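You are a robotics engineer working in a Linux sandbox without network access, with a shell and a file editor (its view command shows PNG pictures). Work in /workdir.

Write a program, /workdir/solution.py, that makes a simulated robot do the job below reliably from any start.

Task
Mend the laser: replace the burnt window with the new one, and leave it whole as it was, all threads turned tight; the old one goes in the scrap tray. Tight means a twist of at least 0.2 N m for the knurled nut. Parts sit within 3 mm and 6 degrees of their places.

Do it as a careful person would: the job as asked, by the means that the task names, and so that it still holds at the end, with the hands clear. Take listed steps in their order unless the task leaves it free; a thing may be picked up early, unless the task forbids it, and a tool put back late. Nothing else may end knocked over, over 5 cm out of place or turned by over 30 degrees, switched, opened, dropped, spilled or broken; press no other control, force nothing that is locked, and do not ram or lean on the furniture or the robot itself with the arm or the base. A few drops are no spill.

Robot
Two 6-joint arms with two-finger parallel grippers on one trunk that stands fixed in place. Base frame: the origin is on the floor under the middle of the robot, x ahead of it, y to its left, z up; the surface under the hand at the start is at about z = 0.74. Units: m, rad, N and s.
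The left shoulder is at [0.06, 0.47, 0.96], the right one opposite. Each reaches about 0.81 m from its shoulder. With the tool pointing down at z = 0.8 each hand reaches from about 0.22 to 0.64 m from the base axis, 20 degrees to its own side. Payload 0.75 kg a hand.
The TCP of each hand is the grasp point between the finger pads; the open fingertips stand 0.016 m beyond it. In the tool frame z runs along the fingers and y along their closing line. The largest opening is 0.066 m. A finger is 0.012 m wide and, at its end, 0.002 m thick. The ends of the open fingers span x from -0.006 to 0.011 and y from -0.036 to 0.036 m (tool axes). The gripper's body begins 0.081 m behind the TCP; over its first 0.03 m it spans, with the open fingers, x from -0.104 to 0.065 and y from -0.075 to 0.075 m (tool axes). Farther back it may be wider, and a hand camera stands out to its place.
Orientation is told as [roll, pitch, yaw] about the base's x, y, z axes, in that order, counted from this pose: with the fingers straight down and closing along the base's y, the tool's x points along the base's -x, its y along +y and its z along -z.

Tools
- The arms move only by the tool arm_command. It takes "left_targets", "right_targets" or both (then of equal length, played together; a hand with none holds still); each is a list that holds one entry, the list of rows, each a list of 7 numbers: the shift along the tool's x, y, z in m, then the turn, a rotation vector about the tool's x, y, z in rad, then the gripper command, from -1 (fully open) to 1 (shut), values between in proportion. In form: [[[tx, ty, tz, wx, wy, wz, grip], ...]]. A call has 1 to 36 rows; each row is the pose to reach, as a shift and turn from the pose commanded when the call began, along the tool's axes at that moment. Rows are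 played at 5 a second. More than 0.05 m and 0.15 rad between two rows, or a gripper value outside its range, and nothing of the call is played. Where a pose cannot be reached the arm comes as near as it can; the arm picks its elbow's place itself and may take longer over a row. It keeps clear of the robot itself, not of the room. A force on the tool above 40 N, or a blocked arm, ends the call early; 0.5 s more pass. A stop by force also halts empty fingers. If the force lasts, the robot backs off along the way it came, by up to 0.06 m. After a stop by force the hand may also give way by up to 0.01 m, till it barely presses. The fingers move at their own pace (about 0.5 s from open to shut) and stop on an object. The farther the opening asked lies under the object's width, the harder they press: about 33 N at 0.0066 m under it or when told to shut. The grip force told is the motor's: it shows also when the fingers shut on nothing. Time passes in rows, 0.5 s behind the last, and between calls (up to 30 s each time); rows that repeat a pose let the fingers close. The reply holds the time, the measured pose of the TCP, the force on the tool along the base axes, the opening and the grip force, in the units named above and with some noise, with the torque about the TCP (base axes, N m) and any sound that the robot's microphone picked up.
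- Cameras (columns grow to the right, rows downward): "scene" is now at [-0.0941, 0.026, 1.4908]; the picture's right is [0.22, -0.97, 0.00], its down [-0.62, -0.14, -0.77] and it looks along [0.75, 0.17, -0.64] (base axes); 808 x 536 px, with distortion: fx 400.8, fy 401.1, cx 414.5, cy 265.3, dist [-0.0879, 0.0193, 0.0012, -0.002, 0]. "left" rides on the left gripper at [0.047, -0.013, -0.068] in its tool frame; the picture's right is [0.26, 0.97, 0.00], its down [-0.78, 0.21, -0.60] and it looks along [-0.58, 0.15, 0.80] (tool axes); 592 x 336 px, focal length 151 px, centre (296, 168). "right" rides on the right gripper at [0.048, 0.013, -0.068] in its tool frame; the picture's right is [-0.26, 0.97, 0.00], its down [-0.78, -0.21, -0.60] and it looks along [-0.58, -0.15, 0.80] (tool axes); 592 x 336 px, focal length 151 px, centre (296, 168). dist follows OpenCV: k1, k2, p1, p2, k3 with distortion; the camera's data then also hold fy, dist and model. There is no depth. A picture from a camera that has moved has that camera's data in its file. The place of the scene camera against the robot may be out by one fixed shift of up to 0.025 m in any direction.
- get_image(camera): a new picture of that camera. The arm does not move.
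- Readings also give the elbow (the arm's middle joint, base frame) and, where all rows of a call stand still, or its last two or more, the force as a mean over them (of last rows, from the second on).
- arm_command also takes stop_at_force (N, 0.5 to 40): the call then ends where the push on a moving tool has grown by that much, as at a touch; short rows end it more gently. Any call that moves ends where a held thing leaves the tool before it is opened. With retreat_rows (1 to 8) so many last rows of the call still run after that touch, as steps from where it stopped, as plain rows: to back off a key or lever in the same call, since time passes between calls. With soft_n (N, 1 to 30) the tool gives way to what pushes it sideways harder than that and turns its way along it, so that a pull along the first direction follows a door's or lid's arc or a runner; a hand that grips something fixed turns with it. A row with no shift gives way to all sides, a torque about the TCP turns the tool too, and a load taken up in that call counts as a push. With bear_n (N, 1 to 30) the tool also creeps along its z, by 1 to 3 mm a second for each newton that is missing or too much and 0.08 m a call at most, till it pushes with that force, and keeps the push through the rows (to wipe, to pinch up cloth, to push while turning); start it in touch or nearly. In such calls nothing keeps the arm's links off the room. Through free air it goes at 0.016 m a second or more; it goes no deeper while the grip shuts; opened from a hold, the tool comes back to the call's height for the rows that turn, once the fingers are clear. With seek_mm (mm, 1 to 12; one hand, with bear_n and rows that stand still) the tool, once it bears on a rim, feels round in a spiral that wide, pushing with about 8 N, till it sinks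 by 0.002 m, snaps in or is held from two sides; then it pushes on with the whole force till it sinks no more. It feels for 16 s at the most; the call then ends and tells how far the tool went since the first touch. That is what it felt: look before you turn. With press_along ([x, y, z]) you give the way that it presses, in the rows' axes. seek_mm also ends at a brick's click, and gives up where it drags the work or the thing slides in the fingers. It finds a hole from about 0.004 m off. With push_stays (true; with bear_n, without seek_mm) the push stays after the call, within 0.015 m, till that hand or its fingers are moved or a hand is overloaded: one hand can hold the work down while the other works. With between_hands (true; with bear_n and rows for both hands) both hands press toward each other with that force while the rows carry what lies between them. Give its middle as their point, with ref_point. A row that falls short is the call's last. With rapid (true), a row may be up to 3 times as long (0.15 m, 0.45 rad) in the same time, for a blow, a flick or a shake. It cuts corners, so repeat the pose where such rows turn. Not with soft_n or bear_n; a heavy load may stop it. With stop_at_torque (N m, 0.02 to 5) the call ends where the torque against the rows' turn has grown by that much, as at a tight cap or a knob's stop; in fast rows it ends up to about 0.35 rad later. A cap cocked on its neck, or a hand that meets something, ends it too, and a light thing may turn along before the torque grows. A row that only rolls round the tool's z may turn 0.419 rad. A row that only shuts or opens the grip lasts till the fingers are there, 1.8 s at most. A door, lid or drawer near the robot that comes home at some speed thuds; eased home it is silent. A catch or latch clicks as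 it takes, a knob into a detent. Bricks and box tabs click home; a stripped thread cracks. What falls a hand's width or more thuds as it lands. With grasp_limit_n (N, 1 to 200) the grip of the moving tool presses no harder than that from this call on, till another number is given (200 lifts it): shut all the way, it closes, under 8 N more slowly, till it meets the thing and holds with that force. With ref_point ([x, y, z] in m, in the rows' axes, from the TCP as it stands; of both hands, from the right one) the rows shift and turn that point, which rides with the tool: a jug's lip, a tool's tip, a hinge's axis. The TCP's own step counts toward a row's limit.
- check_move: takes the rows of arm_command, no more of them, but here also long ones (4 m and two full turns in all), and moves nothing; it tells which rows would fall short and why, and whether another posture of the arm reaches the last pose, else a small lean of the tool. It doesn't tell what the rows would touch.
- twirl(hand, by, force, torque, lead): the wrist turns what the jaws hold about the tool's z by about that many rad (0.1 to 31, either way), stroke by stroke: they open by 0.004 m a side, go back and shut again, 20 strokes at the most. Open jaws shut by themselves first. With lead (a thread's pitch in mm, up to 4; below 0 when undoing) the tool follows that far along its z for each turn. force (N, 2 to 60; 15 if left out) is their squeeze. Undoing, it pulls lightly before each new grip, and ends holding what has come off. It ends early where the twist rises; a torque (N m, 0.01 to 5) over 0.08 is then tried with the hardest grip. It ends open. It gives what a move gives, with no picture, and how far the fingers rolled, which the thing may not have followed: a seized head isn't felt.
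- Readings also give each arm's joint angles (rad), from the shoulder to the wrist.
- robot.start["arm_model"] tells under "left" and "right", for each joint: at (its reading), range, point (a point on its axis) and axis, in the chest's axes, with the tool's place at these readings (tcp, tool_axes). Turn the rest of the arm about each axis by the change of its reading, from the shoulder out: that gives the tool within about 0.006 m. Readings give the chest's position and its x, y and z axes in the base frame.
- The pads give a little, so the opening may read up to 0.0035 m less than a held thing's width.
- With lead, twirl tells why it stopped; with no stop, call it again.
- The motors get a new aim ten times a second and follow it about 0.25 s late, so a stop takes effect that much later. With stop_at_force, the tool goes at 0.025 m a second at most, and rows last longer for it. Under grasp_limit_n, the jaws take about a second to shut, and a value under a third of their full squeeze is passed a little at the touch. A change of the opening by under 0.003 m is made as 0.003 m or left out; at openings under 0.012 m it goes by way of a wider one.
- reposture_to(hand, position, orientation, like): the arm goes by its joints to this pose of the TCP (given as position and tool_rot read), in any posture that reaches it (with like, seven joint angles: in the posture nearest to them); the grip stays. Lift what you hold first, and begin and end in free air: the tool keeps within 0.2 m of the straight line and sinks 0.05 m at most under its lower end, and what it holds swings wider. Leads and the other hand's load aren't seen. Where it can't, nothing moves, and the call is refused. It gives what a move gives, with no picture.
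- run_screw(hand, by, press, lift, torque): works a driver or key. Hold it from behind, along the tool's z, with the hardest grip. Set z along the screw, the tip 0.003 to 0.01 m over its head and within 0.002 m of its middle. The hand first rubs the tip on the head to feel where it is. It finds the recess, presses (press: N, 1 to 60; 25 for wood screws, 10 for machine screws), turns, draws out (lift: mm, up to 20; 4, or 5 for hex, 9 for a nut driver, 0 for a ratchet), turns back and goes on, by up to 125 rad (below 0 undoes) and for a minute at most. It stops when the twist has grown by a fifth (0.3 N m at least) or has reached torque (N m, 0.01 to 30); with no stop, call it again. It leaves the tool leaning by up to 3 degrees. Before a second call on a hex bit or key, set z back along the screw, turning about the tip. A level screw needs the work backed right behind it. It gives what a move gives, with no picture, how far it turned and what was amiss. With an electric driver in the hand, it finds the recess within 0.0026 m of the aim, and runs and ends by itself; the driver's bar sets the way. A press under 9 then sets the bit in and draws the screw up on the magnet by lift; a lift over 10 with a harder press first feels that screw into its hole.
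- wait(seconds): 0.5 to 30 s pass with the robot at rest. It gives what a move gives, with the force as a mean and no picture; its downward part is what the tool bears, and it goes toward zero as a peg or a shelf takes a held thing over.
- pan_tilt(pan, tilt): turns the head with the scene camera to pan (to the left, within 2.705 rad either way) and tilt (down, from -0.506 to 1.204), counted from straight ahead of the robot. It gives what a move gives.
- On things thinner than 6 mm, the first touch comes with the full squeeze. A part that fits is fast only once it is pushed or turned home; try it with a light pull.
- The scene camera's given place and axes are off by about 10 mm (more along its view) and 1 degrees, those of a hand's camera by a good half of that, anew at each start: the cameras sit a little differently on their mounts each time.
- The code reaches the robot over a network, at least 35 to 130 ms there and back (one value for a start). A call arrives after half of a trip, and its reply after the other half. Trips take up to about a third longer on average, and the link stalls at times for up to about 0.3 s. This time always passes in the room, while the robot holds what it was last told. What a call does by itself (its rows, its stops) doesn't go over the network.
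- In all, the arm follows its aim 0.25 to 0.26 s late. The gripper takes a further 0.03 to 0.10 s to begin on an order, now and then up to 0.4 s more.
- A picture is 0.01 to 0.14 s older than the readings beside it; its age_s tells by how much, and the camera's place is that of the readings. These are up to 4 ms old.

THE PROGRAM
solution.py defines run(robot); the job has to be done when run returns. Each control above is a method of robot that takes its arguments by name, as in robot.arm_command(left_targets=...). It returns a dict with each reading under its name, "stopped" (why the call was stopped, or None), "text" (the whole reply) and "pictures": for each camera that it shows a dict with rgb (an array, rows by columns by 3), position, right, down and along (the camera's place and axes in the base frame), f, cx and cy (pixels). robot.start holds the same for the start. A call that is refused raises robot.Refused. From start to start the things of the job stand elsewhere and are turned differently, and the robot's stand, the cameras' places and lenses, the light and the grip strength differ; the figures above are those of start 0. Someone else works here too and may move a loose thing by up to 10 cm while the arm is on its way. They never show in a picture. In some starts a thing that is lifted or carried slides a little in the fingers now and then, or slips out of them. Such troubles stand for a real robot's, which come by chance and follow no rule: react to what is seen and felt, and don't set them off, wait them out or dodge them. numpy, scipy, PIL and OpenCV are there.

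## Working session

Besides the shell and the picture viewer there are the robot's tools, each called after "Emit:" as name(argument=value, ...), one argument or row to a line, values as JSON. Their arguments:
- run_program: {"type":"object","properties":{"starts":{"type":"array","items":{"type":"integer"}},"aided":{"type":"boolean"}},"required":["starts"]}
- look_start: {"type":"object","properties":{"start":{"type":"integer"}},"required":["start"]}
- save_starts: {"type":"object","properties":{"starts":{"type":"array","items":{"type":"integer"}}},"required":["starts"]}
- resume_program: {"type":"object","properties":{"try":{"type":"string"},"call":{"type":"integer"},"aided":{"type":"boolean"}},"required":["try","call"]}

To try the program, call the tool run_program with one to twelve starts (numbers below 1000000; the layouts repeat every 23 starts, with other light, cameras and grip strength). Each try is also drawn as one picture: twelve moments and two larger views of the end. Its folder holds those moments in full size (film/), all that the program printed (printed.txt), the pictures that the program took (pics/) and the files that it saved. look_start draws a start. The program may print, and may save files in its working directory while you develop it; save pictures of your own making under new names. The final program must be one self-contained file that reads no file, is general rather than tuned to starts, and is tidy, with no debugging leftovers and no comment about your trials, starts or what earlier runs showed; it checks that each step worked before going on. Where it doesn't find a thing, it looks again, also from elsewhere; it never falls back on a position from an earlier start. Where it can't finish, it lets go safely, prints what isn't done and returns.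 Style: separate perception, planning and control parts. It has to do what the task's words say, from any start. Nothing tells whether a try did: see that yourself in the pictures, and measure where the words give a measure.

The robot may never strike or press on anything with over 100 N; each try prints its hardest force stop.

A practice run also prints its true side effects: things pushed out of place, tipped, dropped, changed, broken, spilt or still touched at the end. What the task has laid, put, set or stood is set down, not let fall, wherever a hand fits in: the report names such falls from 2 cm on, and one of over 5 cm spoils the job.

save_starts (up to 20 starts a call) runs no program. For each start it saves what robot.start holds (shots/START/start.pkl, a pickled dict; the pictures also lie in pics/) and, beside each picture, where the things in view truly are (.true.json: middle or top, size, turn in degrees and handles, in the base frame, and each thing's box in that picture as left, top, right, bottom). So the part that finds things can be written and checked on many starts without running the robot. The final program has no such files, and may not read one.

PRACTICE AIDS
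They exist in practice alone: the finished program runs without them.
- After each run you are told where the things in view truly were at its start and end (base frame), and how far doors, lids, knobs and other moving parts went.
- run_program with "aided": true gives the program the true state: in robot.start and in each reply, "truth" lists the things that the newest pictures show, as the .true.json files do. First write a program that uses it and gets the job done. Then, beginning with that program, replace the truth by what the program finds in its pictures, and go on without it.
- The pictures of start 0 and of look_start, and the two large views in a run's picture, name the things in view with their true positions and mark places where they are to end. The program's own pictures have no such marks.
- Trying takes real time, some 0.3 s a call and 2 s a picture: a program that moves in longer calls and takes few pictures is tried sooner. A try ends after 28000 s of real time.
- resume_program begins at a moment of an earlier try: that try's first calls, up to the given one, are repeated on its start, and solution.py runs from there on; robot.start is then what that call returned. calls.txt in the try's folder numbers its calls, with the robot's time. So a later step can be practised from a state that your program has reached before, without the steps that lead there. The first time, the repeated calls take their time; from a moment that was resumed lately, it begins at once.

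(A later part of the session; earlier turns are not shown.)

```bash
cd /workdir; cat dev/src/a_geom.py dev/src/b_model.py dev/src/c_view.py
```

```text
"""Replaces the burnt window of the laser.

The nuts, the nozzle and the air jet block come off and are parked on the
table, the burnt window goes into the scrap tray, and the laser is put together
again on the new window. The file holds, in this order: geometry, the shapes of
the things, perception, planning, control and the job itself.
"""

import itertools
from collections import namedtuple
from contextlib import suppress
from functools import lru_cache

import cv2
import numpy as np
from scipy.spatial import ConvexHull
from scipy.spatial.transform import Rotation

MM = 0.001
DEG = np.pi / 180
UP = np.array([0.0, 0.0, 1.0])
TOOL_DOWN = np.diag([-1.0, 1.0, -1.0])
HALF_TURN = np.diag([-1.0, -1.0, 1.0, 1.0])


class Trouble(Exception):
    """A step did not work out."""


class Blocked(Trouble):
    """An arm was stopped on its way."""


class Slipped(Trouble):
    """The held thing has left the fingers."""


# ======================================================================
# Geometry
# ======================================================================

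def turn(vector):
    return Rotation.from_rotvec(vector).as_matrix()


def turn_of(matrix):
    return Rotation.from_matrix(matrix).as_rotvec()


def pose(place=(0, 0, 0), axes=np.eye(3)):
    out = np.eye(4)
    out[:3, :3], out[:3, 3] = axes, place
    return out


def level_pose(place, yaw=0.0):
    return pose(place, turn(UP * yaw))


def inverse(T):
    return np.linalg.inv(T)


def carry(T, points):
    return np.asarray(points, float) @ T[:3, :3].T + T[:3, 3]


def shifted(T, by):
    return pose(T[:3, 3] + by, T[:3, :3])


def backed(T, by):
    """A tool's pose drawn back along its own axis."""
    return shifted(T, -by * T[:3, 2])


def gap(T, goal):
    """The shift and the turn that lead from one pose to another."""
    return goal[:3, 3] - T[:3, 3], turn_of(goal[:3, :3] @ T[:3, :3].T)


def nearest_turn(matrix):
    u, _, v = np.linalg.svd(matrix)
    return u @ v


def yaw_of(T):
    return np.arctan2(T[1, 0] - T[0, 1], T[0, 0] + T[1, 1])


def tilt_of(T):
    return np.arccos(np.clip(T[2, 2], -1, 1))


def unit(vector):
    return np.asarray(vector, float) / max(np.linalg.norm(vector), 1e-12)


def wrap(angle, period=2 * np.pi):
    return (angle + period / 2) % period - period / 2


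def ramp(value, start, end):
    return np.clip((value - start) / (end - start), 0, 1)


def grid(*axes):
    return np.array(list(itertools.product(*axes)), float)


def apart(T, other):
    """The level distance between two poses."""
    return np.linalg.norm(T[:2, 3] - other[:2, 3])


def line_marks(start, end, count):
    """Points along a straight edge, with their tangents."""
    start, end = np.array(start, float), np.array(end, float)
    share = (np.arange(count) + 0.5) / count
    return start + share[:, None] * (end - start), np.tile(unit(end - start), (count, 1))


def ring_marks(centre, radius, count):
    """Points around a level circle, with their tangents."""
    angle = (np.arange(count) + 0.5) * 2 * np.pi / count
    cos, sin = np.cos(angle), np.sin(angle)
    return np.array(centre) + radius * np.c_[cos, sin, 0 * cos], np.c_[-sin, cos, 0 * cos]


class Hull:
    """A convex solid that hides what lies behind it; margin swells it."""

    def __init__(self, corners, margin):
        self.corners = corners
        self.planes = np.unique(ConvexHull(corners).equations.round(7), axis=0)
        self.planes[:, 3] -= margin

    def marks(self, eye):
        return []

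    def swollen(self, margin):
        return Hull(self.corners, margin)

    def clearance(self, points):
        return (points @ self.planes[:, :3].T + self.planes[:, 3]).max(axis=1).min()

    def hides(self, eye, points):
        rate = (points - eye) @ self.planes[:, :3].T
        rate = np.where(abs(rate) < 1e-12, 1e-12, rate)
        cut = -(self.planes[:, :3] @ eye + self.planes[:, 3]) / rate
        enter = np.where(rate < 0, cut, 0).max(axis=1)
        leave = np.where(rate > 0, cut, 1).min(axis=1)
        return np.maximum(enter, 0) < np.minimum(leave, 1)


class Box(Hull):
    """A box about the z axis, with so many marks on its x, y and z edges."""

    def __init__(self, half_x, half_y, low, high, counts=(12, 26, 3)):
        corners = grid((-half_x, half_x), (-half_y, half_y), (low, high))
        super().__init__(corners, -0.3 * MM)
        self.edges = [line_marks(corners[i], corners[i + bit], count)
                      for bit, count in zip((4, 2, 1), counts) for i in range(8)
                      if count and not i & bit]

    def marks(self, eye):
        return self.edges


class Cone:
    """An upright cylinder or cut cone, with so many marks on its lower rim, upper rim and flanks."""

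    def __init__(self, centre, low, high, radius, top_radius=None, counts=(28, 28, 6)):
        self.centre, self.low, self.high = np.array(centre, float), low, high
        self.radius, self.top_radius = radius, top_radius or radius
        self.slope = (self.top_radius - radius) / (high - low)
        self.counts = counts

    def swollen(self, margin):
        return Cone(self.centre, self.low - margin, self.high + margin, self.radius + margin, self.top_radius + margin)

    def marks(self, eye):
        out = [ring_marks((*self.centre, self.low), self.radius, self.counts[0]),
               ring_marks((*self.centre, self.high), self.top_radius, self.counts[1])]
        away = eye[:2] - self.centre
        cos = (self.radius + self.slope * (eye[2] - self.low)) / max(np.linalg.norm(away), 1e-6)
        if abs(cos) < 1:
            for angle in np.arctan2(away[1], away[0]) + np.arccos(cos) * np.array([-1, 1]):
                way = np.array([np.cos(angle), np.sin(angle)])
                out.append(line_marks((*self.centre + self.radius * way, self.low),
                                      (*self.centre + self.top_radius * way, self.high),
                                      self.counts[2]))
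        return out

    def hides(self, eye, points):
        skin = 0.3 * MM
        ray = points - eye
        rise = np.where(abs(ray[:, 2]) < 1e-9, 1e-9, ray[:, 2])
        ends = np.sort(np.clip((np.array([[self.low + skin], [self.high - skin]]) - eye[2]) / rise, 0, 1), 0)
        radius = self.radius - skin + self.slope * (eye[2] - self.low)
        away = eye[:2] - self.centre
        a = (ray[:, :2] ** 2).sum(axis=1) - (self.slope * rise) ** 2
        b = ray[:, :2] @ away - radius * self.slope * rise
        at = np.vstack([ends, np.clip(-b / np.maximum(a, 1e-12), *ends)])
        inside = (a * at ** 2 + 2 * b * at + away @ away - radius ** 2).min(axis=0) < 0
        return inside & (ends[1] > ends[0])


class Drawing:
    """Edges on a surface: holes, labels."""

    def __init__(self, *edges):
        self.edges = list(edges)

    def marks(self, eye):
        return self.edges

    def swollen(self, margin):
        return self

    def hides(self, eye, points):
        return np.zeros(len(points), bool)


def swollen(things, margin):
    return [([solid.swollen(margin) for solid in shape], T) for shape, T in things]


def hidden(things, eye, points):
    """Which points lie behind one of the (shape, pose) pairs."""
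    clear = np.ones(len(points), bool)
    for shape, T in things:
        back = inverse(T)
        for solid in shape:
            clear[clear] = ~solid.hides(carry(back, eye), carry(back, points[clear]))
    return ~clear


def clearance(things, points):
    """About how far the points keep from the hulls of (shape, pose) pairs."""
    return min(solid.clearance(carry(inverse(T), points)) for shape, T in things for solid in shape)


# ======================================================================
# What the things look like. Each has its origin in the middle of its
# underside, z up and y along its length.
# ======================================================================

TABLE_Z, PLATFORM_X = 0.74, 0.168
STUD_Y, STUD_TOP = 48 * MM, 126 * MM
THREAD_START = 121 * MM
BODY_TOP, LASER_TOP = 80 * MM, 147 * MM
PLATE_X, PLATE_Y = 22 * MM, 60 * MM
NUT_NECK, NUT_HEIGHT, NUT_RADIUS = 13 * MM, 25.6 * MM, 12.7 * MM
BASE_HALF, BASE_TOP = (49.2 * MM, 84.2 * MM), 9.6 * MM
TRAY_FLOOR = 4 * MM
FITTING_Y, FITTING_Z = 68.5 * MM, -7.4 * MM


def plate_shape(thickness, *extras):
    holes = [ring_marks((0, y, thickness), 4 * MM, 10) for y in (-STUD_Y, STUD_Y)]
    return [Box(PLATE_X, PLATE_Y, 0, thickness), Drawing(*holes), *extras]


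def body_shape():
    label = np.array([(-25.5, -43.4, 43.4), (-25.5, 43.4, 43.4), (-25.5, 43.4, 69.8), (-25.5, -43.4, 69.8)]) * MM
    shape = [Box(*BASE_HALF, 0, BASE_TOP, (24, 36, 0)),
             Box(25.4 * MM, 60.3 * MM, BASE_TOP, BODY_TOP, (12, 26, 12)),
             Box(35.3 * MM, 44.4 * MM, BASE_TOP, 35.6 * MM, (14, 14, 3)),
             Drawing(*[line_marks(label[i - 1], label[i], (5, 20)[i % 2]) for i in range(4)])]
    shape += [Cone((x * 38.2 * MM, y * 75 * MM), BASE_TOP, 14.8 * MM, 4.2 * MM, counts=(8, 8, 1))
              for x in (-1, 1) for y in (-1, 1)]
    for y in (-STUD_Y, STUD_Y):
        shape += [Cone((0, y), BODY_TOP, STUD_TOP - 1.5 * MM, 3 * MM, counts=(6, 6, 10)),
                  Cone((0, y), STUD_TOP - 1.5 * MM, STUD_TOP, 3 * MM, 1.8 * MM, counts=(6, 6, 1))]
    return shape


PLATFORM = ([Hull(grid((-0.3, PLATFORM_X), (-0.6, 0.6), (0.5, 0.86)), 0)], np.eye(4))
BODY = body_shape()
STUD_END = [Cone((0, 0), 0, 9.5 * MM, 3 * MM, counts=(10, 10, 8)),
            Cone((0, 0), 9.5 * MM, 11 * MM, 3 * MM, 1.8 * MM, counts=(1, 14, 1))]
BODY_BULK = BODY[:3] + [Hull(grid((-4 * MM, 4 * MM), (y - 4 * MM, y + 4 * MM), (BODY_TOP, STUD_TOP)), 0)
                        for y in (-STUD_Y, STUD_Y)]


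# How well colours match; they come as redness, blueness and brightness against the table.
def red(colours):
    return ramp(colours[..., 0] + colours[..., 1], 0.4, 0.7) * ramp(colours[..., 0], 0.3, 0.5)


def copper(colours):
    return ramp(colours[..., 0], 0.1, 0.25) * ramp(colours[..., 1], -0.03, -0.15)


def brass(colours):
    return ramp(colours[..., 0], 0.38, 0.28) * ramp(colours[..., 1], -0.35, -0.55)


def blue(colours):
    return ramp(colours[..., 1] - colours[..., 0], 0.45, 0.8)


def glassy(colours):
    return ramp(colours[..., 0], -0.15, -0.22)


def grey(colours):
    steel = ramp(colours[..., 1] - colours[..., 0], 0.08, 0.17) * ramp(colours[..., 2], -1.4, -0.9)
    return steel * (1 - blue(colours)) * (1 - glassy(colours))


def bare(colours):
    return (abs(colours[..., 0]) < 0.09) & (abs(colours[..., 1]) < 0.09)


# bulk: hulls that enclose it; half: half the outline; level: the height at which its colour is looked
# for; width: what the fingers read on it; tips: how far over its underside the fingertips hold it.
Kind = namedtuple("Kind", "shape bulk colour half height level mass width tips")
NUT = Kind([Cone((0, 0), 0, NUT_NECK, 6.7 * MM, counts=(20, 1, 4)),
            Cone((0, 0), NUT_NECK, 24.9 * MM, NUT_RADIUS, counts=(24, 40, 4)),
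            Cone((0, 0), 24.9 * MM, NUT_HEIGHT, NUT_RADIUS, 12 * MM, counts=(1, 40, 1))],
           [Box(NUT_RADIUS, NUT_RADIUS, 0, NUT_HEIGHT)],
           grey, (NUT_RADIUS, NUT_RADIUS), NUT_HEIGHT, 19 * MM, 0.05, 24.3 * MM, 12 * MM)
# The marks of a nut spread evenly, and its bore, to tell which way up it lies.
FALLEN_NUT = [Cone((0, 0), 0, NUT_NECK, 6.7 * MM, counts=(16, 10, 6)), Cone((0, 0), NUT_NECK, 25.3 * MM, NUT_RADIUS),
              Drawing(ring_marks((0, 0, 0), 2.8 * MM, 10))]
NOZZLE = Kind(plate_shape(7.2 * MM, Cone((0, 0), 7.2 * MM, 35.2 * MM, 16 * MM, 6.7 * MM)),
              [Box(PLATE_X, PLATE_Y, 0, 7.2 * MM), Box(16 * MM, 16 * MM, 0, 35.2 * MM)],
              copper, (PLATE_X, PLATE_Y), 35.2 * MM, 5 * MM, 0.5, 43.5 * MM, 2.5 * MM)
BLOCK = Kind(plate_shape(14.8 * MM, Drawing(ring_marks((0, 0, 14.8 * MM), 13 * MM, 16))),
             [Box(PLATE_X, PLATE_Y + 11 * MM, 0, 14.8 * MM)],
             grey, (PLATE_X, PLATE_Y), 14.8 * MM, 8 * MM, 0.25, 43.5 * MM, 4.5 * MM)
WINDOW = Kind(plate_shape(13 * MM, Drawing(ring_marks((0, 0, 13 * MM), 14.5 * MM, 16))),
              [Box(PLATE_X, PLATE_Y, 0, 13 * MM)],
              blue, (PLATE_X, PLATE_Y), 13 * MM, 7 * MM, 0.2, 43.5 * MM, 5 * MM)
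TRAY = Kind([Box(57 * MM, 87 * MM, 0, 30 * MM, (20, 30, 0))],
            [Hull(grid(xs, ys, (0, 30)) * MM, 0) for side in (-1, 1)
             for xs, ys in (((50 * side, 57 * side), (-87, 87)), ((-57, 57), (80 * side, 87 * side)))],
            red, (57 * MM, 87 * MM), 30 * MM, 15 * MM, 0, 0, 0)
# The tilt at which a nut rests on the rims of its neck and its head.
PROPPED = 1.13
NUT_CORNERS = np.vstack([ring_marks((0, 0, z), radius, 24)[0] for z, radius in
                         ((0, 6.7 * MM), (NUT_NECK, NUT_RADIUS), (NUT_HEIGHT, NUT_RADIUS))])


def thickness(kind):
    return kind.shape[0].corners[:, 2].max()


def lowest(kind, T):
    """The height of the lowest point of a part."""
    return carry(T, kind.shape[0].corners if kind is not NUT else NUT_CORNERS)[:, 2].min()


def upright(T):
    return T[2, 2] > 0.9


def on_edge(T):
    return abs(T[2, 0]) > 0.8


def resting(kind, spin):
    """The pose of a part that is turned by spin and rests on z = 0, its middle over the origin."""
    T = pose(axes=turn(spin))
    return shifted(T, (*-kind.level * T[:2, 2], -lowest(kind, T)))


# A finger in the tool frame, y counted outward from its pad: the two corners
# of its end, then points on its far edge and on its back.
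FINGER = np.array([(8.3, 0.5, 16.5), (-1.3, 0.1, 15.3), (-25.6, 6.7, -51.8), (18.7, 25.8, -37.9)]) * MM
FINGER_BLADE = np.vstack([FINGER, np.array([(18.7, 2, -37.9), (-25.6, 30, -51.8)]) * MM])
FINGER_ROOT = np.array([(x, y, z) for y in (3, 31) for x, z in
                        ((16, -30), (25, -36), (25, -50), (5, -85), (-30, -85), (-27, -52))]) * MM
FINGERTIP = np.array([3.5, 0, 16]) * MM
# The near face of the gripper's body: its rail, the bracket that crosses it, and the camera.
LENS = np.array([47, 0, -68]) * MM
PALM = np.vstack([grid(np.linspace(-28, 28, 7), np.linspace(-75, 75, 19), [-81]) * MM,
                  grid(np.linspace(-104, 65, 22), np.linspace(-28, 28, 7), [-81]) * MM,
                  grid((-10, 10), (-25, 0, 25), [0]) * MM + LENS])


def finger_shape(opening):
    return [Hull((part + (0, opening / 2, 0)) * (1, side, 1), 1.2 * MM)
            for part in (FINGER_BLADE, FINGER_ROOT) for side in (-1, 1)]


@lru_cache(maxsize=None)
def finger_points(opening):
    """Points spread over both fingers."""
    pairs = np.array([pair for part in (FINGER_BLADE, FINGER_ROOT) for pair in itertools.combinations(part, 2)])
    points = np.vstack([pairs[:, 0] + share * (pairs[:, 1] - pairs[:, 0]) for share in np.linspace(0, 1, 6)])
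    return np.vstack([(points + (0, opening / 2, 0)) * (1, side, 1) for side in (-1, 1)])


def finger_marks(opening):
    """Marks on the fingers' outline; the tangents run with the dark side on one hand."""
    edges = []
    for side in (-1, 1):
        corner = (FINGER + (0, opening / 2, 0)) * (1, side, 1)
        for i, j, count, begin, end in ((0, 1, 5, 0.2, 0.8), (1, 2, 24, 0.04, 0.9), (3, 0, 16, 0.3, 0.95)):
            run = corner[j] - corner[i]
            points, tangents = line_marks(corner[i] + begin * run, corner[i] + end * run, count)
            edges.append((points, tangents * side))
    return [np.vstack(part) for part in zip(*edges)]


# ======================================================================
# Perception: fitting shapes to the edges in a picture
# ======================================================================

def camera_pose(picture):
    return pose(picture["position"], nearest_turn(np.array([picture["right"], picture["down"], picture["along"]]).T))


class View:
    """One picture, the pose of its camera and the things known to block its sight."""

    def __init__(self, picture, camera, screens=()):
        self.rgb = np.asarray(picture["rgb"])
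        self.camera, self.screens = camera, list(screens)
        self.focal = np.array([picture["f"], picture.get("fy", picture["f"])], float)
        self.centre = np.array([picture["cx"], picture["cy"]]) - 0.5
        self.warp = np.array(picture.get("dist", np.zeros(5)), float)
        self.size = np.array(self.rgb.shape[1::-1])
        level = max(np.percentile(self.rgb[::4, ::4].mean(axis=2), 80), 30.0)
        light = self.rgb.astype(np.float32) / np.float32(level)
        r, _, b = cv2.split(cv2.GaussianBlur(light, (0, 0), 1.0))
        # Edges are looked for in the three colours and in the hue, which parts steel from shadow.
        self.tone = np.dstack([cv2.GaussianBlur(np.sqrt(0.6 * light + 0.01), (0, 0), 0.6), 1.5 * (b - r) / (b + r + 0.25)])
        self._ridges = None

    def correct(self, motion):
        """Moves the camera, and the screens that ride with it."""
        self.camera = motion @ self.camera
        self.screens = [(shape, motion @ T) for shape, T in self.screens]

    def pixels(self, points):
        """Where points of the camera frame show."""
        flat = points[..., :2] / np.maximum(points[..., 2:], 1e-4)
        if self.warp.any():
            k1, k2, p1, p2, k3 = self.warp
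            x, y = np.clip(flat[..., 0], -3, 3), np.clip(flat[..., 1], -3, 3)
            r2 = x * x + y * y
            swell = 1 + r2 * (k1 + r2 * (k2 + r2 * k3))
            flat = np.stack([x * swell + 2 * p1 * x * y + p2 * (r2 + 2 * x * x),
                             y * swell + p1 * (r2 + 2 * y * y) + 2 * p2 * x * y], -1)
        return flat * self.focal + self.centre

    def project(self, points):
        return self.pixels(carry(inverse(self.camera), points))

    def normals(self, points, tangents):
        run = self.pixels(points + 1e-5 * tangents) - self.pixels(points)
        run /= np.linalg.norm(run, axis=-1, keepdims=True) + 1e-15
        return np.stack([-run[..., 1], run[..., 0]], -1)

    def shows(self, points, screens=()):
        """Which points are in the picture and behind nothing."""
        local = carry(inverse(self.camera), points)
        at = self.pixels(local)
        clear = (local[:, 2] > 0.01) & (at > 3).all(axis=1) & (at < self.size - 4).all(axis=1)
        clear[clear] = ~hidden(self.screens + list(screens), self.camera[:3, 3], points[clear])
        return clear

    def marks(self, things):
        """The edge points of (shape, pose) pairs that can be seen, with their tangents."""
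        points, tangents = [], []
        for shape, T in things:
            eye = carry(inverse(T), self.camera[:3, 3])
            for edge in (edge for solid in shape for edge in solid.marks(eye)):
                points.append(carry(T, edge[0]))
                tangents.append(edge[1] @ T[:3, :3].T)
        points, tangents = np.vstack(points), np.vstack(tangents)
        clear = self.shows(points, things)
        return points[clear], tangents[clear]

    def edges_across(self, at, normals, reach, rising=False):
        """Offsets and strengths of the edges along each normal; rising keeps dark-to-light ones."""
        steps = np.arange(-reach - 0.5, reach + 0.6, 0.5)
        along = np.c_[-normals[:, 1], normals[:, 0]]
        profile = 0
        for side in (-1, 0, 1):
            grid = (at[:, None] + steps[:, None] * normals[:, None] + side * along[:, None]).astype(np.float32)
            profile = profile + cv2.remap(self.tone, grid[..., 0], grid[..., 1], cv2.INTER_LINEAR,
                                          borderMode=cv2.BORDER_REPLICATE)
        slope = (profile[:, 2:] - profile[:, :-2]) / 3
        slope = slope[..., :3].mean(axis=2) if rising else np.linalg.norm(slope, axis=2)
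        before, peak, after = slope[:, :-2], slope[:, 1:-1], slope[:, 2:]
        found = (peak > before) & (peak >= after) & (peak > 0.015)
        offset = steps[2:-2] + 0.25 * (before - after) / np.minimum(before - 2 * peak + after, -1e-9)
        return np.where(found, offset, 1e3), np.where(found, np.minimum(peak / 0.06, 1), 0)

    def ridges(self):
        """Blurred edge strength for eight directions of the normal."""
        if self._ridges is None:
            dx, dy = (cv2.Sobel(self.tone, cv2.CV_32F, *order, scale=1 / 8) for order in ((1, 0), (0, 1)))
            xx, xy, yy = (dx * dx).sum(axis=2), (dx * dy).sum(axis=2), (dy * dy).sum(axis=2)
            strength = np.clip((np.sqrt(xx + yy) - 0.012) / 0.04, 0, 1)
            angle = np.arctan2(2 * xy, xx - yy) / 2
            self._ridges = np.array([cv2.GaussianBlur(strength * np.cos(angle - k * np.pi / 8) ** 16, (0, 0), 2.0)
                                     for k in range(8)])
        return self._ridges


class Fit:
    """Slides a rigid group of things until its edges lie on those of a view.

    The group turns about and shifts along the axes of pivot; doubt holds the
    standard deviations of those three turns and three shifts. Afterwards
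    motion is the correction found, score the share of marks that met an edge
    and count the number of marks in sight.
    """

    NOISE_PX = 2.0

    def __init__(self, view, things, pivot, doubt, tries=4):
        self.view, self.things, self.pivot = view, things, pivot
        self.doubt = np.array(doubt, float)
        self.motion, self.score, self.count = np.eye(4), 0.0, 0
        self.spread = self.doubt
        trials = [self._refine(start, (2.5, 1.8, 1.2)) for start in self._starts(tries)]
        trials = [trial for trial in trials if trial]
        best = trials and self._refine(max(trials, key=self._merit)[0], (1.2, 0.9, 0.8))
        if best:
            self.change, self.score, self.count, self.spread = best
            self.motion = self._motion(self.change)

    def _motion(self, change):
        return self.pivot @ pose(change[3:], turn(change[:3])) @ inverse(self.pivot)

    def _merit(self, trial):
        return trial[1] - 0.004 * ((trial[0] / self.doubt) ** 2).sum()

    def _marks(self, change):
        motion = self._motion(change)
        return self.view.marks([(shape, motion @ T) for shape, T in self.things])

    def _starts(self, tries):
        """The prior guess, and the best distinct ones of many guesses around it."""
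        starts = [np.zeros(6)]
        points, tangents = self._marks(starts[0])
        if tries < 2 or len(points) < 12:
            return starts
        view, dice = self.view, np.random.default_rng(1)
        few = dice.permutation(len(points))[:160]
        to_camera = inverse(view.camera)
        normals = view.normals(carry(to_camera, points[few]), tangents[few] @ to_camera[:3, :3].T)
        layer = np.round(np.arctan2(normals[:, 1], normals[:, 0]) * 8 / np.pi).astype(int) % 8
        local = carry(inverse(self.pivot), points[few])
        guesses = dice.normal(size=(400 * tries, 6)) * self.doubt * 1.2
        for narrowing in (0.35, 0.15, 0):
            moved = local @ turn(guesses[:, :3]).transpose(0, 2, 1) + guesses[:, None, 3:]
            at = view.pixels(carry(to_camera @ self.pivot, moved))
            cell = np.clip(np.round(at), 0, view.size - 1).astype(int)
            merit = view.ridges()[layer, cell[..., 1], cell[..., 0]].mean(axis=1)
            order = np.argsort(0.001 * ((guesses / self.doubt) ** 2).sum(axis=1) - merit)
            if narrowing:
                kept = guesses[order[:10 * tries]]
                spawn = np.repeat(kept, 20, axis=0)
                guesses = np.vstack([kept, spawn + dice.normal(size=spawn.shape) * self.doubt * narrowing])
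        chosen = []
        for i in order[:40 * tries]:
            if len(chosen) < tries and all(np.linalg.norm(at[i] - at[j], axis=1).mean() > 2.5 for j in chosen):
                chosen.append(i)
        return starts + list(guesses[chosen])

    def _edges(self, at, normals, reach):
        return self.view.edges_across(at, normals, reach)

    def _refine(self, change, widths):
        view, to_camera = self.view, inverse(self.view.camera)
        axes = to_camera[:3, :3] @ self.pivot[:3, :3]
        prior = np.diag(self.doubt ** -2.0)
        for width in widths:
            points, tangents = self._marks(change)
            if len(points) < 12:
                return None
            points = carry(to_camera, points)
            normals = view.normals(points, tangents @ to_camera[:3, :3].T)
            offset, strength = self._edges(view.pixels(points), normals, np.ceil(2.5 * width + 1))
            depth = points[:, 2:]
            pull = view.focal[0] / depth * np.c_[normals, -(normals * points[:, :2]).sum(axis=1)[:, None] / depth]
            lever = points - carry(to_camera @ self.pivot, change[3:])
            slopes = np.c_[np.cross(lever, pull) @ axes, pull @ axes]
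            step = np.zeros(6)
            for _ in range(4):
                miss = offset - (slopes @ step)[:, None]
                vote = strength * np.exp(-0.5 * (miss / width) ** 2)
                total = vote.sum(axis=1)
                weighted = slopes.T * (total / (total + 0.2) / self.NOISE_PX ** 2)
                stiffness = weighted @ slopes + prior
                mean_miss = (vote * miss).sum(axis=1) / (total + 1e-9)
                step += np.linalg.solve(stiffness, weighted @ mean_miss - prior @ (change + step))
            change = change + step
        return change, vote.max(axis=1).mean(), len(points), np.sqrt(np.diag(np.linalg.inv(stiffness)))


class FingerFit(Fit):
    """Fits the outline of the dark fingers, with the tool frame as the world."""

    NOISE_PX = 1.0

    def __init__(self, view, opening, doubt):
        self.outline = finger_marks(opening)
        super().__init__(view, [], view.camera, doubt, tries=6)

    def _marks(self, change):
        motion = self._motion(change)
        points, tangents = carry(motion, self.outline[0]), self.outline[1] @ motion[:3, :3].T
        clear = self.view.shows(points)
        return points[clear], tangents[clear]

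    def _edges(self, at, normals, reach):
        return self.view.edges_across(at, normals, reach, rising=True)
```

```bash
cd /workdir; cat dev/src/d_survey.py dev/src/e_chain.py
```

```text
# ======================================================================
# Perception: finding things by their colour, and the cameras on the hands
# ======================================================================

class Overview:
    """A view laid out on a level grid, its colours taken relative to the table's."""

    STEP = 3 * MM
    CORNER = np.array([0.15, -0.6])
    CELLS = np.stack(np.meshgrid(np.arange(190), np.arange(420), indexing="ij"), -1) * STEP + CORNER
    # Beyond these cells are the leaflet, with its pictures of the parts, and the next table.
    WORKPLACE = (CELLS[..., 0] < 0.62) & (abs(CELLS[..., 1]) < 0.54)
    RIM = 11 * MM

    def __init__(self, view):
        self.view = view
        self.logs = np.log(cv2.GaussianBlur(view.rgb.astype(np.float32), (0, 0), 0.6) + 8)
        self.table = np.zeros(3, np.float32)
        colours, seen = self.layer(0)
        lit = seen & (abs(self.CELLS - (0.42, 0)) < (0.2, 0.5)).all(axis=2) & (colours[..., 2] > np.log(45))
        if lit.any():
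            self.table = np.median(colours[lit], axis=0)

    def sample(self, points):
        """Redness, blueness and brightness at rows of points, and which are in sight."""
        at = self.view.project(points).astype(np.float32)
        r, g, b = cv2.split(cv2.remap(self.logs, at[..., 0], at[..., 1], cv2.INTER_LINEAR))
        seen = self.view.shows(points.reshape(-1, 3)).reshape(r.shape)
        return np.dstack([r - g, b - g, (r + g + b) / 3]) - self.table, seen

    def layer(self, height):
        return self.sample(np.dstack([self.CELLS, np.full(self.CELLS.shape[:2], TABLE_Z + height)]))

    def bare_table(self):
        """Which cells show nothing but the table."""
        colours, seen = self.layer(0)
        return seen & bare(cv2.blur(colours, (3, 3)))

    def patch(self, T, half, height):
        """The colours seen on a level patch of a thing."""
        points = grid(np.linspace(-half[0], half[0], 9), np.linspace(-half[1], half[1], 15), [height])
        colours, seen = self.sample(carry(T, points)[None])
        return colours[seen]

    def shows(self, kind, T):
        """Whether the colour of that kind shows at a pose."""
        colours = self.patch(T, np.array(kind.half) * 0.7, kind.level)
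        return len(colours) > 10 and kind.colour(colours).mean() > 0.4

    def is_clear(self, T):
        """Whether a window shows the green of clear glass, not soot."""
        colours = self.patch(T, (6 * MM, 6 * MM), WINDOW.height)
        return len(colours) > 10 and glassy(colours).mean() > 0.5

    def shows_fitting(self, T):
        """Whether a brass fitting of the air jet block shows right under the nearer end of a nozzle."""
        end = np.copysign(FITTING_Y, carry(inverse(T), self.view.camera[:3, 3])[1])
        colours = self.patch(T @ pose((0, end, 0)), (2.5 * MM, 1.5 * MM), FITTING_Z)
        return len(colours) > 10 and brass(colours).mean() > 0.25

    def novelty(self, earlier, height):
        """How much each cell differs both from its surroundings and from an earlier overview, soft shadows aside."""
        now, before = (overview.layer(height)[0] * (2, 2, 1) for overview in (self, earlier))
        details = [np.linalg.norm(layer - cv2.blur(layer, (21, 21)), axis=2) for layer in (now, now - before)]
        return ramp(np.minimum(*details), 0.08, 0.24)

    def search(self, kind, height=0.0, count=4, least=0.4, earlier=None):
        """The poses at which a patch of that kind's outline stands out, the best first.

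        It stands out by its colour, or by being new since an earlier overview.
        """
        colours, seen = self.layer(height + kind.level)
        match = kind.colour(colours) if earlier is None else self.novelty(earlier, height + kind.level)
        match, seen = (match * seen).astype(np.float32), seen.astype(np.float32)
        spill = min(kind.level, kind.height - kind.level)
        reach = int(np.hypot(*np.add(kind.half, spill + self.RIM)) / self.STEP)
        around = np.stack(np.mgrid[-reach:reach + 1, -reach:reach + 1], -1) * self.STEP
        yaws = [0.0] if kind is NUT else np.arange(-90, 90, 5) * DEG
        merits = []
        for yaw in yaws:
            local = around @ turn(UP * yaw)[:2, :2]
            beyond = np.linalg.norm(local, axis=2) - NUT_RADIUS if kind is NUT else (abs(local) - kind.half).max(axis=2)
            inner = ramp(beyond, self.STEP / 2, -self.STEP / 2)
            rim = ramp(beyond, 0, 2 * spill) * (beyond < spill + self.RIM)
            means = []
            for mask, share in ((inner, 0.6), (rim, 0.5)):
                mask = (mask / mask.sum()).astype(np.float32)
                means.append(cv2.filter2D(match, -1, mask) / np.maximum(cv2.filter2D(seen, -1, mask), share))
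            merits.append(means[0] - 1.5 * means[1])
        merit, best_yaw = np.max(merits, axis=0) * self.WORKPLACE, np.argmax(merits, axis=0)
        found = []
        while len(found) < count and merit.max() > least:
            cell = np.unravel_index(merit.argmax(), merit.shape)
            found.append(level_pose((*self.CELLS[cell], TABLE_Z + height), yaws[best_yaw[cell]]))
            merit[np.linalg.norm(self.CELLS - self.CELLS[cell], axis=2) < kind.half[1] + self.RIM] = 0
        return found

    def centred(self, kind, guess):
        """A level guess, moved to the middle of the patch of colour around it and turned along that."""
        colours, seen = self.layer(guess[2, 3] - TABLE_Z + 18 * MM)
        cells = self.CELLS[seen & (kind.colour(colours) > 0.5)]
        for _ in range(4):
            near = cells[(abs((cells - guess[:2, 3]) @ guess[:2, :2]) < np.add(kind.half, 0.018)).all(axis=1)]
            if len(near) < 10:
                break
            across = np.linalg.eigh(np.cov(near.T))[1][:, 0]
            guess = level_pose((*near.mean(axis=0), guess[2, 3]), np.arctan2(across[1], across[0]))
        return guess


def fit_thing(view, shape, T, doubt, tries=4, least=0.55):
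    """The pose of a thing that is expected at T, or None if it does not show there."""
    fit = Fit(view, [(shape, T)], T, doubt, tries)
    return fit.motion @ T if fit.score > least and fit.count >= 20 else None


def fit_loose(view, kind, T, doubt, tries, marks=20):
    """How well a loose part shows near T with at least so many marks, and its pose; the axes of doubt are level ones."""
    shape = FALLEN_NUT if kind is NUT and not upright(T) else kind.shape
    fit = Fit(view, [(shape, T)], level_pose(carry(T, UP * kind.level), yaw_of(T)), doubt, tries)
    return fit.score * (fit.count >= marks), fit.motion @ T


def follow(view, part, distance, angle):
    """Brings the pose of a loose part up to date; tells whether it showed near the old one."""
    kind, tipping = part.kind, 0.01 if part.kind in (NUT, TRAY) else 0.04
    # A nut is too small to tell its distance. In a flat line of sight, an error of pitch shows as one of height.
    flatness = 1 - unit(view.camera[:3, 3] - part.pose[:3, 3])[2] ** 2
    height = max(MM if kind is NUT else 3 * MM, distance * flatness)
    score, seen = fit_loose(view, kind, part.pose, [tipping, tipping, angle, distance, distance, height], 8)
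    # A nut may mirror the table, so its outline alone will do if that fits well.
    coloured = kind is TRAY or kind is NUT and score > 0.62 or Overview(view).shows(kind, seen)
    if score < (0.4 if kind is NUT else 0.46) or not coloured:
        return False
    part.pose = seen
    return True


def attitudes(kind):
    """The ways in which a part may have come to rest."""
    if kind is NUT:
        lying = [level_pose((0, 0, 0), yaw) @ resting(NUT, (tilt, 0, 0))
                 for tilt, yaw in grid((PROPPED, np.pi / 2), np.arange(0, 360, 30) * DEG)]
        return [resting(NUT, (0, 0, 0)), resting(NUT, (np.pi, 0, 0))] + lying
    rolls = (0.35, 0.75, 1.2, np.pi / 2) + (2.08,) * (kind is NOZZLE)
    spins = [(0, roll, 0) for roll in rolls] + [(pitch, 0, 0) for pitch in (0.2, 0.55)]
    return [resting(kind, (0, 0, 0))] + [resting(kind, way * np.array(spin)) for spin in spins for way in (1, -1)]


def lies_over(point, half, T):
    """Whether a point is over the oblong with that half outline about a pose."""
    return (abs(carry(inverse(T), point)[:2]) < half).all()


def fit_fallen(view, part, guess, laser, flats):
    """The likeliest poses of a part that has come to rest anyhow near a level guess, each after its score.

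    A nut may lie on one of the flats, each given by half its outline, its height and its pose.
    """
    overview, kind = Overview(view), part.kind
    near = [T for T in overview.search(kind, guess[2, 3] - TABLE_Z) if apart(T, guess) < 0.045]
    guess = min(near, key=lambda T: apart(T, guess), default=guess)
    if kind is NUT:
        grounds = {max([guess[2, 3]] + [TABLE_Z + top for half, top, T in flats if lies_over(point, half, T)])
                   for point in ring_marks(guess[:3, 3], 8 * MM, 6)[0]}
        fits = [fit_loose(view, kind, pose((*guess[:2, 3], ground)) @ A, [0.03, 0.03, 0.15, 4 * MM, 4 * MM, 3 * MM], 4, 40)
                for ground in grounds for A in attitudes(kind)]
    else:
        middle, doubt = overview.centred(kind, guess), [0.09, 0.15, 0.08, 7 * MM, 10 * MM, 6 * MM]
        starts = [middle @ resting(kind, (0, 0, 0))] if near else []
        starts += [(guess if near and not on_edge(A) else middle) @ A for A in attitudes(kind)]
        fits = [fit_loose(view, kind, start, doubt, 6, 50) for start in starts]

    def likely(score, T):
        foot = np.r_[carry(T, UP * kind.level)[:2], lowest(kind, T) + 4 * MM]
        if score < (0.4 if kind is NUT else 0.5) or not on_edge(T) and clearance([(BODY[:3], laser)], foot[None]) < 0:
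            return False
        if kind is NUT:
            return foot[2] < TABLE_Z + 0.04 or lies_over(foot, (PLATE_X, PLATE_Y), laser)
        return overview.shows(kind, T) and (not part.clean or on_edge(T) or overview.is_clear(T))
    return sorted((fit for fit in fits if likely(*fit)), key=lambda fit: -fit[0])[:5]


def agreement(views, T):
    """How well a nut at about T shows in all of several views, each of which may be a little off."""
    pivot, doubt = level_pose(carry(T, UP * NUT.level)), [0.02, 0.02, 0.05, 4 * MM, 4 * MM, 2 * MM]
    fits = [Fit(view, [(FALLEN_NUT, T)], pivot, doubt) for view in views]
    # The few marks of an upright nut also fit one that stands on its head, so that one gets a start.
    return np.mean([fit.score if fit.count >= 30 else 0.45 for fit in fits]) + 0.08 * (tilt_of(T) > 2.5)


def suspects(view, earlier, part, others, heights, last):
    """Level poses at which a view shows what may be a part, each with the trust it earns: 1 where it plainly lies so.

    others are the things known to be elsewhere. What has a nut's size and is new
    since an earlier view comes first, then good likenesses near the last known
    place, at any of the heights. Faint ones count too: a plate on its edge shows
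    little. Nothing is plain where a hand has already failed to pick it up.
    """
    view.screens += swollen(others, 4 * MM)
    overview, kind = Overview(view), part.kind
    found = [(0.0, pose(last[:3, 3]), 0.0)] if kind is NUT and last[2, 3] < TABLE_Z + 0.01 else []
    fresh = overview.search(kind, least=0.45, earlier=Overview(earlier)) if earlier and kind is NUT else []
    for height in heights:
        for guess in overview.search(kind, height, least=0.4 if kind in (NUT, TRAY) else 0.22):
            score, T = fit_loose(view, kind, guess, [0.03, 0.04, 0.08, 6 * MM, 6 * MM, 3 * MM], 6)
            plain = kind is not NUT and score > (0.4 if kind is TRAY else 0.58) and tilt_of(T) < 0.14 and not height
            plain = plain and (kind is not WINDOW or overview.is_clear(T) == part.clean)
            plain = plain and all(apart(T, tool) > 0.03 for tool in part.tried)
            guess = level_pose((*T[:2, 3], TABLE_Z), yaw_of(T)) if plain else guess
            found.append((apart(guess, last) - 0.3 * score - plain, guess, float(plain)))
    return [(guess, 0.15) for guess in fresh] + [suspect[1:] for suspect in sorted(found, key=lambda suspect: suspect[0])]


def unchanged(view, earlier, part, T, share=0.7):
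    """Whether that share of a part's place at T is in sight, and looks as in an earlier view, if there is one."""
    points = carry(T, part.underside + UP * part.kind.level)
    x, y = np.round(view.project(points[view.shows(points)])).astype(int).T
    if earlier is None or len(x) < share * len(points):
        return False
    return (abs(view.tone[y, x] - earlier.tone[y, x]).max(axis=1) > 0.08).mean() < 0.1


class Scout:
    """The scene camera, set right by the laser."""

    def __init__(self, robot):
        self.robot, self.error = robot, np.eye(4)

    def view(self):
        picture = self.robot.get_image(camera="scene")["pictures"]["scene"]
        return View(picture, self.error @ camera_pose(picture), [PLATFORM])

    def find_laser(self, things, seat):
        """The pose of the whole laser, given in its own frame with the seat of its nozzle."""
        for pan in (0.0, 0.3, -0.3):
            self.robot.pan_tilt(pan=pan, tilt=0.82)
            view = self.view()
            for guess in Overview(view).search(NOZZLE, seat[2, 3]):
                guess = guess @ inverse(seat)
                fit = Fit(view, [(shape, guess @ T) for shape, T in things], guess,
                          [0.01, 0.01, 0.06, 10 * MM, 7 * MM, 10 * MM], 6)
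                if fit.score > 0.58:
                    seen = fit.motion @ guess
                    laser = level_pose((*seen[:2, 3], TABLE_Z), yaw_of(seen))
                    self.error = laser @ inverse(seen) @ self.error
                    return laser
        raise Trouble("the laser is not in sight")


class Eye:
    """The camera on a hand. Its fingers tell how it is mounted, the laser where the hand truly is."""

    def __init__(self, robot, arm):
        self.robot, self.arm, self.mount = robot, arm, None

    def _picture(self):
        return self.robot.get_image(camera=self.arm.side)["pictures"][self.arm.side]

    def calibrate(self):
        picture = self._picture()
        view = View(picture, inverse(self.arm.reading) @ camera_pose(picture))
        fit = FingerFit(view, self.arm.opening, [0.006] * 3 + [4 * MM, 4 * MM, 10 * MM])
        if fit.score > 0.75:
            self.mount = inverse(fit.motion) @ view.camera
        return self.mount is not None

    def view(self):
        tool = self.arm.tool
        return View(self._picture(), tool @ self.mount, [(finger_shape(max(self.arm.opening, 0)), tool), PLATFORM])

    def sight(self, view, things, angle, distance, tries=3, height=None):
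        """Corrects the arm's pose by things whose places are known; tells whether they showed."""
        tool = self.arm.tool
        fit = Fit(view, things, pose(tool[:3, 3]), [angle] * 3 + [distance, distance, height or distance], tries)
        if fit.score < 0.55 or fit.count < 15:
            return False
        self.arm.believe(inverse(fit.motion) @ tool)
        view.correct(inverse(fit.motion))
        return True


# ======================================================================
# Planning: what an arm can reach
# ======================================================================

BASE, SHOULDER, ELBOW, ROLL = 0, 1, 2, 5
HAND_LENGTH = 0.1997
FULL_OPENING = 66 * MM


def hand_pose(place, yaw, lean=(0, 0, 0)):
    return pose(place, turn(lean) @ turn(UP * yaw) @ TOOL_DOWN)


def heading(T):
    """Splits a tool's orientation into its yaw and its lean."""
    axis = np.cross(UP, -T[:3, 2])
    lean = unit(axis) * np.arctan2(np.linalg.norm(axis), -T[2, 2])
    return yaw_of(turn(-lean) @ T[:3, :3] @ TOOL_DOWN), lean


def wrist_of(T):
    return T[:3, 3] - HAND_LENGTH * T[:3, 2]


def shares(steps):
    """How much of a move of so many steps is done after each row, easing in and out."""
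    speeds = np.ones(int(steps) + 1)
    if steps > 2:
        speeds = np.r_[0.25, 0.5, 0.75, speeds[2:], 0.65, 0.3]
    return np.cumsum(speeds) / speeds.sum()


class Chain:
    """The six turning joints of one arm, as the robot describes them."""

    JOINTS = [0, 1, 3, 4, 5, 6]
    REACH = 0.603

    def __init__(self, start, side):
        model = start["arm_model"][side]
        chest = pose(start["chest position"], np.array(start["chest axes"]).T)
        self.rest = np.array(model["at"])[self.JOINTS]
        self.range = np.array(model["range"])[self.JOINTS]
        self.points = carry(chest, np.array(model["point"])[self.JOINTS])
        self.axes = np.array([unit(chest[:3, :3] @ model["axis"][j]) for j in self.JOINTS])
        self.home = chest @ pose(model["tcp"], nearest_turn(np.array(model["tool_axes"]).T))
        self.shoulder, self.sign = self.points[SHOULDER], 1 if side == "left" else -1

    def tool(self, angles):
        """The tool's pose, and how it shifts and turns with each joint."""
        T, axes, points = np.eye(4), [], []
        for axis, point, spin in zip(self.axes, self.points, turn(self.axes * (angles - self.rest)[:, None])):
            axes.append(T[:3, :3] @ axis)
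            points.append(carry(T, point))
            T = T @ pose(point - spin @ point, spin)
        T = T @ self.home
        return T, np.vstack([np.cross(axes, T[:3, 3] - np.array(points)).T, np.array(axes).T])

    def solve(self, goal, angles):
        """The joint angles for a pose, in the posture of the given ones."""
        for _ in range(40):
            T, rates = self.tool(angles)
            miss = np.concatenate(gap(T, goal))
            if abs(miss).max() < 1e-5:
                break
            step = np.linalg.solve(rates.T @ rates + 1e-6 * np.eye(6), rates.T @ miss)
            angles = angles + step / max(1, abs(step).max() / 0.25)
            angles[ELBOW] = max(angles[ELBOW], 0.3)
        return angles

    def with_shoulder(self, angles, shoulder):
        """The same place of the tool from another shoulder angle, at the cost of a slight tilt."""
        rates = self.tool(angles)[1] * np.array([1, 1, 1, 0.02, 0.02, 0.02])[:, None]
        change = shoulder - angles[SHOULDER]
        others = np.linalg.lstsq(np.delete(rates, SHOULDER, axis=1), -rates[:, SHOULDER] * change, rcond=None)[0]
        return angles + np.insert(others, SHOULDER, change)

    def arc(self, angles, shoulder, elbow):
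        """Poses along a turn of shoulder and elbow, with the hand's orientation kept."""
        start = self.tool(angles)[0]
        change = np.array([0, shoulder, elbow, 0, 0, 0])
        return [shifted(start, wrist_of(self.tool(angles + share * change)[0]) - wrist_of(start))
                for share in shares(max(abs(shoulder) / 0.035, abs(elbow) / 0.07))]

    def tuck(self, T, by):
        """Poses that swing the hand toward the shoulder about the wrist."""
        axis = unit(np.cross(UP, wrist_of(T) - self.shoulder))
        about = pose(wrist_of(T))
        return [about @ pose(axes=turn(axis * by * share)) @ inverse(about) @ T for share in shares(by / 0.1)]

    def radius(self, T):
        return np.linalg.norm((T[:3, 3] - self.shoulder)[:2])

    def stretch(self, T):
        return np.linalg.norm(wrist_of(T) - self.shoulder)

    def bearing(self, T):
        away = wrist_of(T) - self.shoulder
        return np.arctan2(-self.sign * away[1], away[0])

    def roll(self, T):
        return wrap(self.bearing(T) + self.sign * heading(T)[0])

    def within_reach(self, T, stretch=REACH):
        """Leans a pose about its TCP until the wrist can be there."""
        for _ in range(6):
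            excess = self.stretch(T) - stretch
            if excess < 1e-5:
                break
            axis = np.cross(T[:3, 2], unit(wrist_of(T) - self.shoulder))
            T = pose(T[:3, 3], turn(axis * excess / HAND_LENGTH / max(axis @ axis, 0.2)) @ T[:3, :3])
        return T

    def reaches(self, T, stretch=0.59):
        """Whether a pose leaves every joint some room."""
        if not 0.2 < self.stretch(T) < stretch or abs(self.roll(T)) > 2.85:
            return False
        angles = self.solve(T, np.array([self.bearing(T), 0.6, 1.2, 0.0, 1.3, self.roll(T)]))
        room = np.minimum(angles - self.range[:, 0], self.range[:, 1] - angles)
        return bool((room > (0.1, 0.04, 0.1, 0.1, 0.1, 0.12)).all())

    def path(self, start, goal, pace):
        """Poses along the straight way, turning as the roll joint allows."""
        (yaw0, lean0), (yaw1, lean1) = heading(start), heading(goal)
        swing = wrap(yaw1 - yaw0)
        needed = self.sign * (self.roll(goal) - self.roll(start) - self.bearing(goal) + self.bearing(start))
        swing += 2 * np.pi * np.round((needed - swing) / (2 * np.pi))
        shift = goal[:3, 3] - start[:3, 3]
        steps = max(np.linalg.norm(shift) / pace, abs(swing) / 0.125, np.linalg.norm(lean1 - lean0) / 0.1)
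        return [hand_pose(start[:3, 3] + s * shift, yaw0 + s * swing, lean0 + s * (lean1 - lean0))
                for s in shares(steps)]
```

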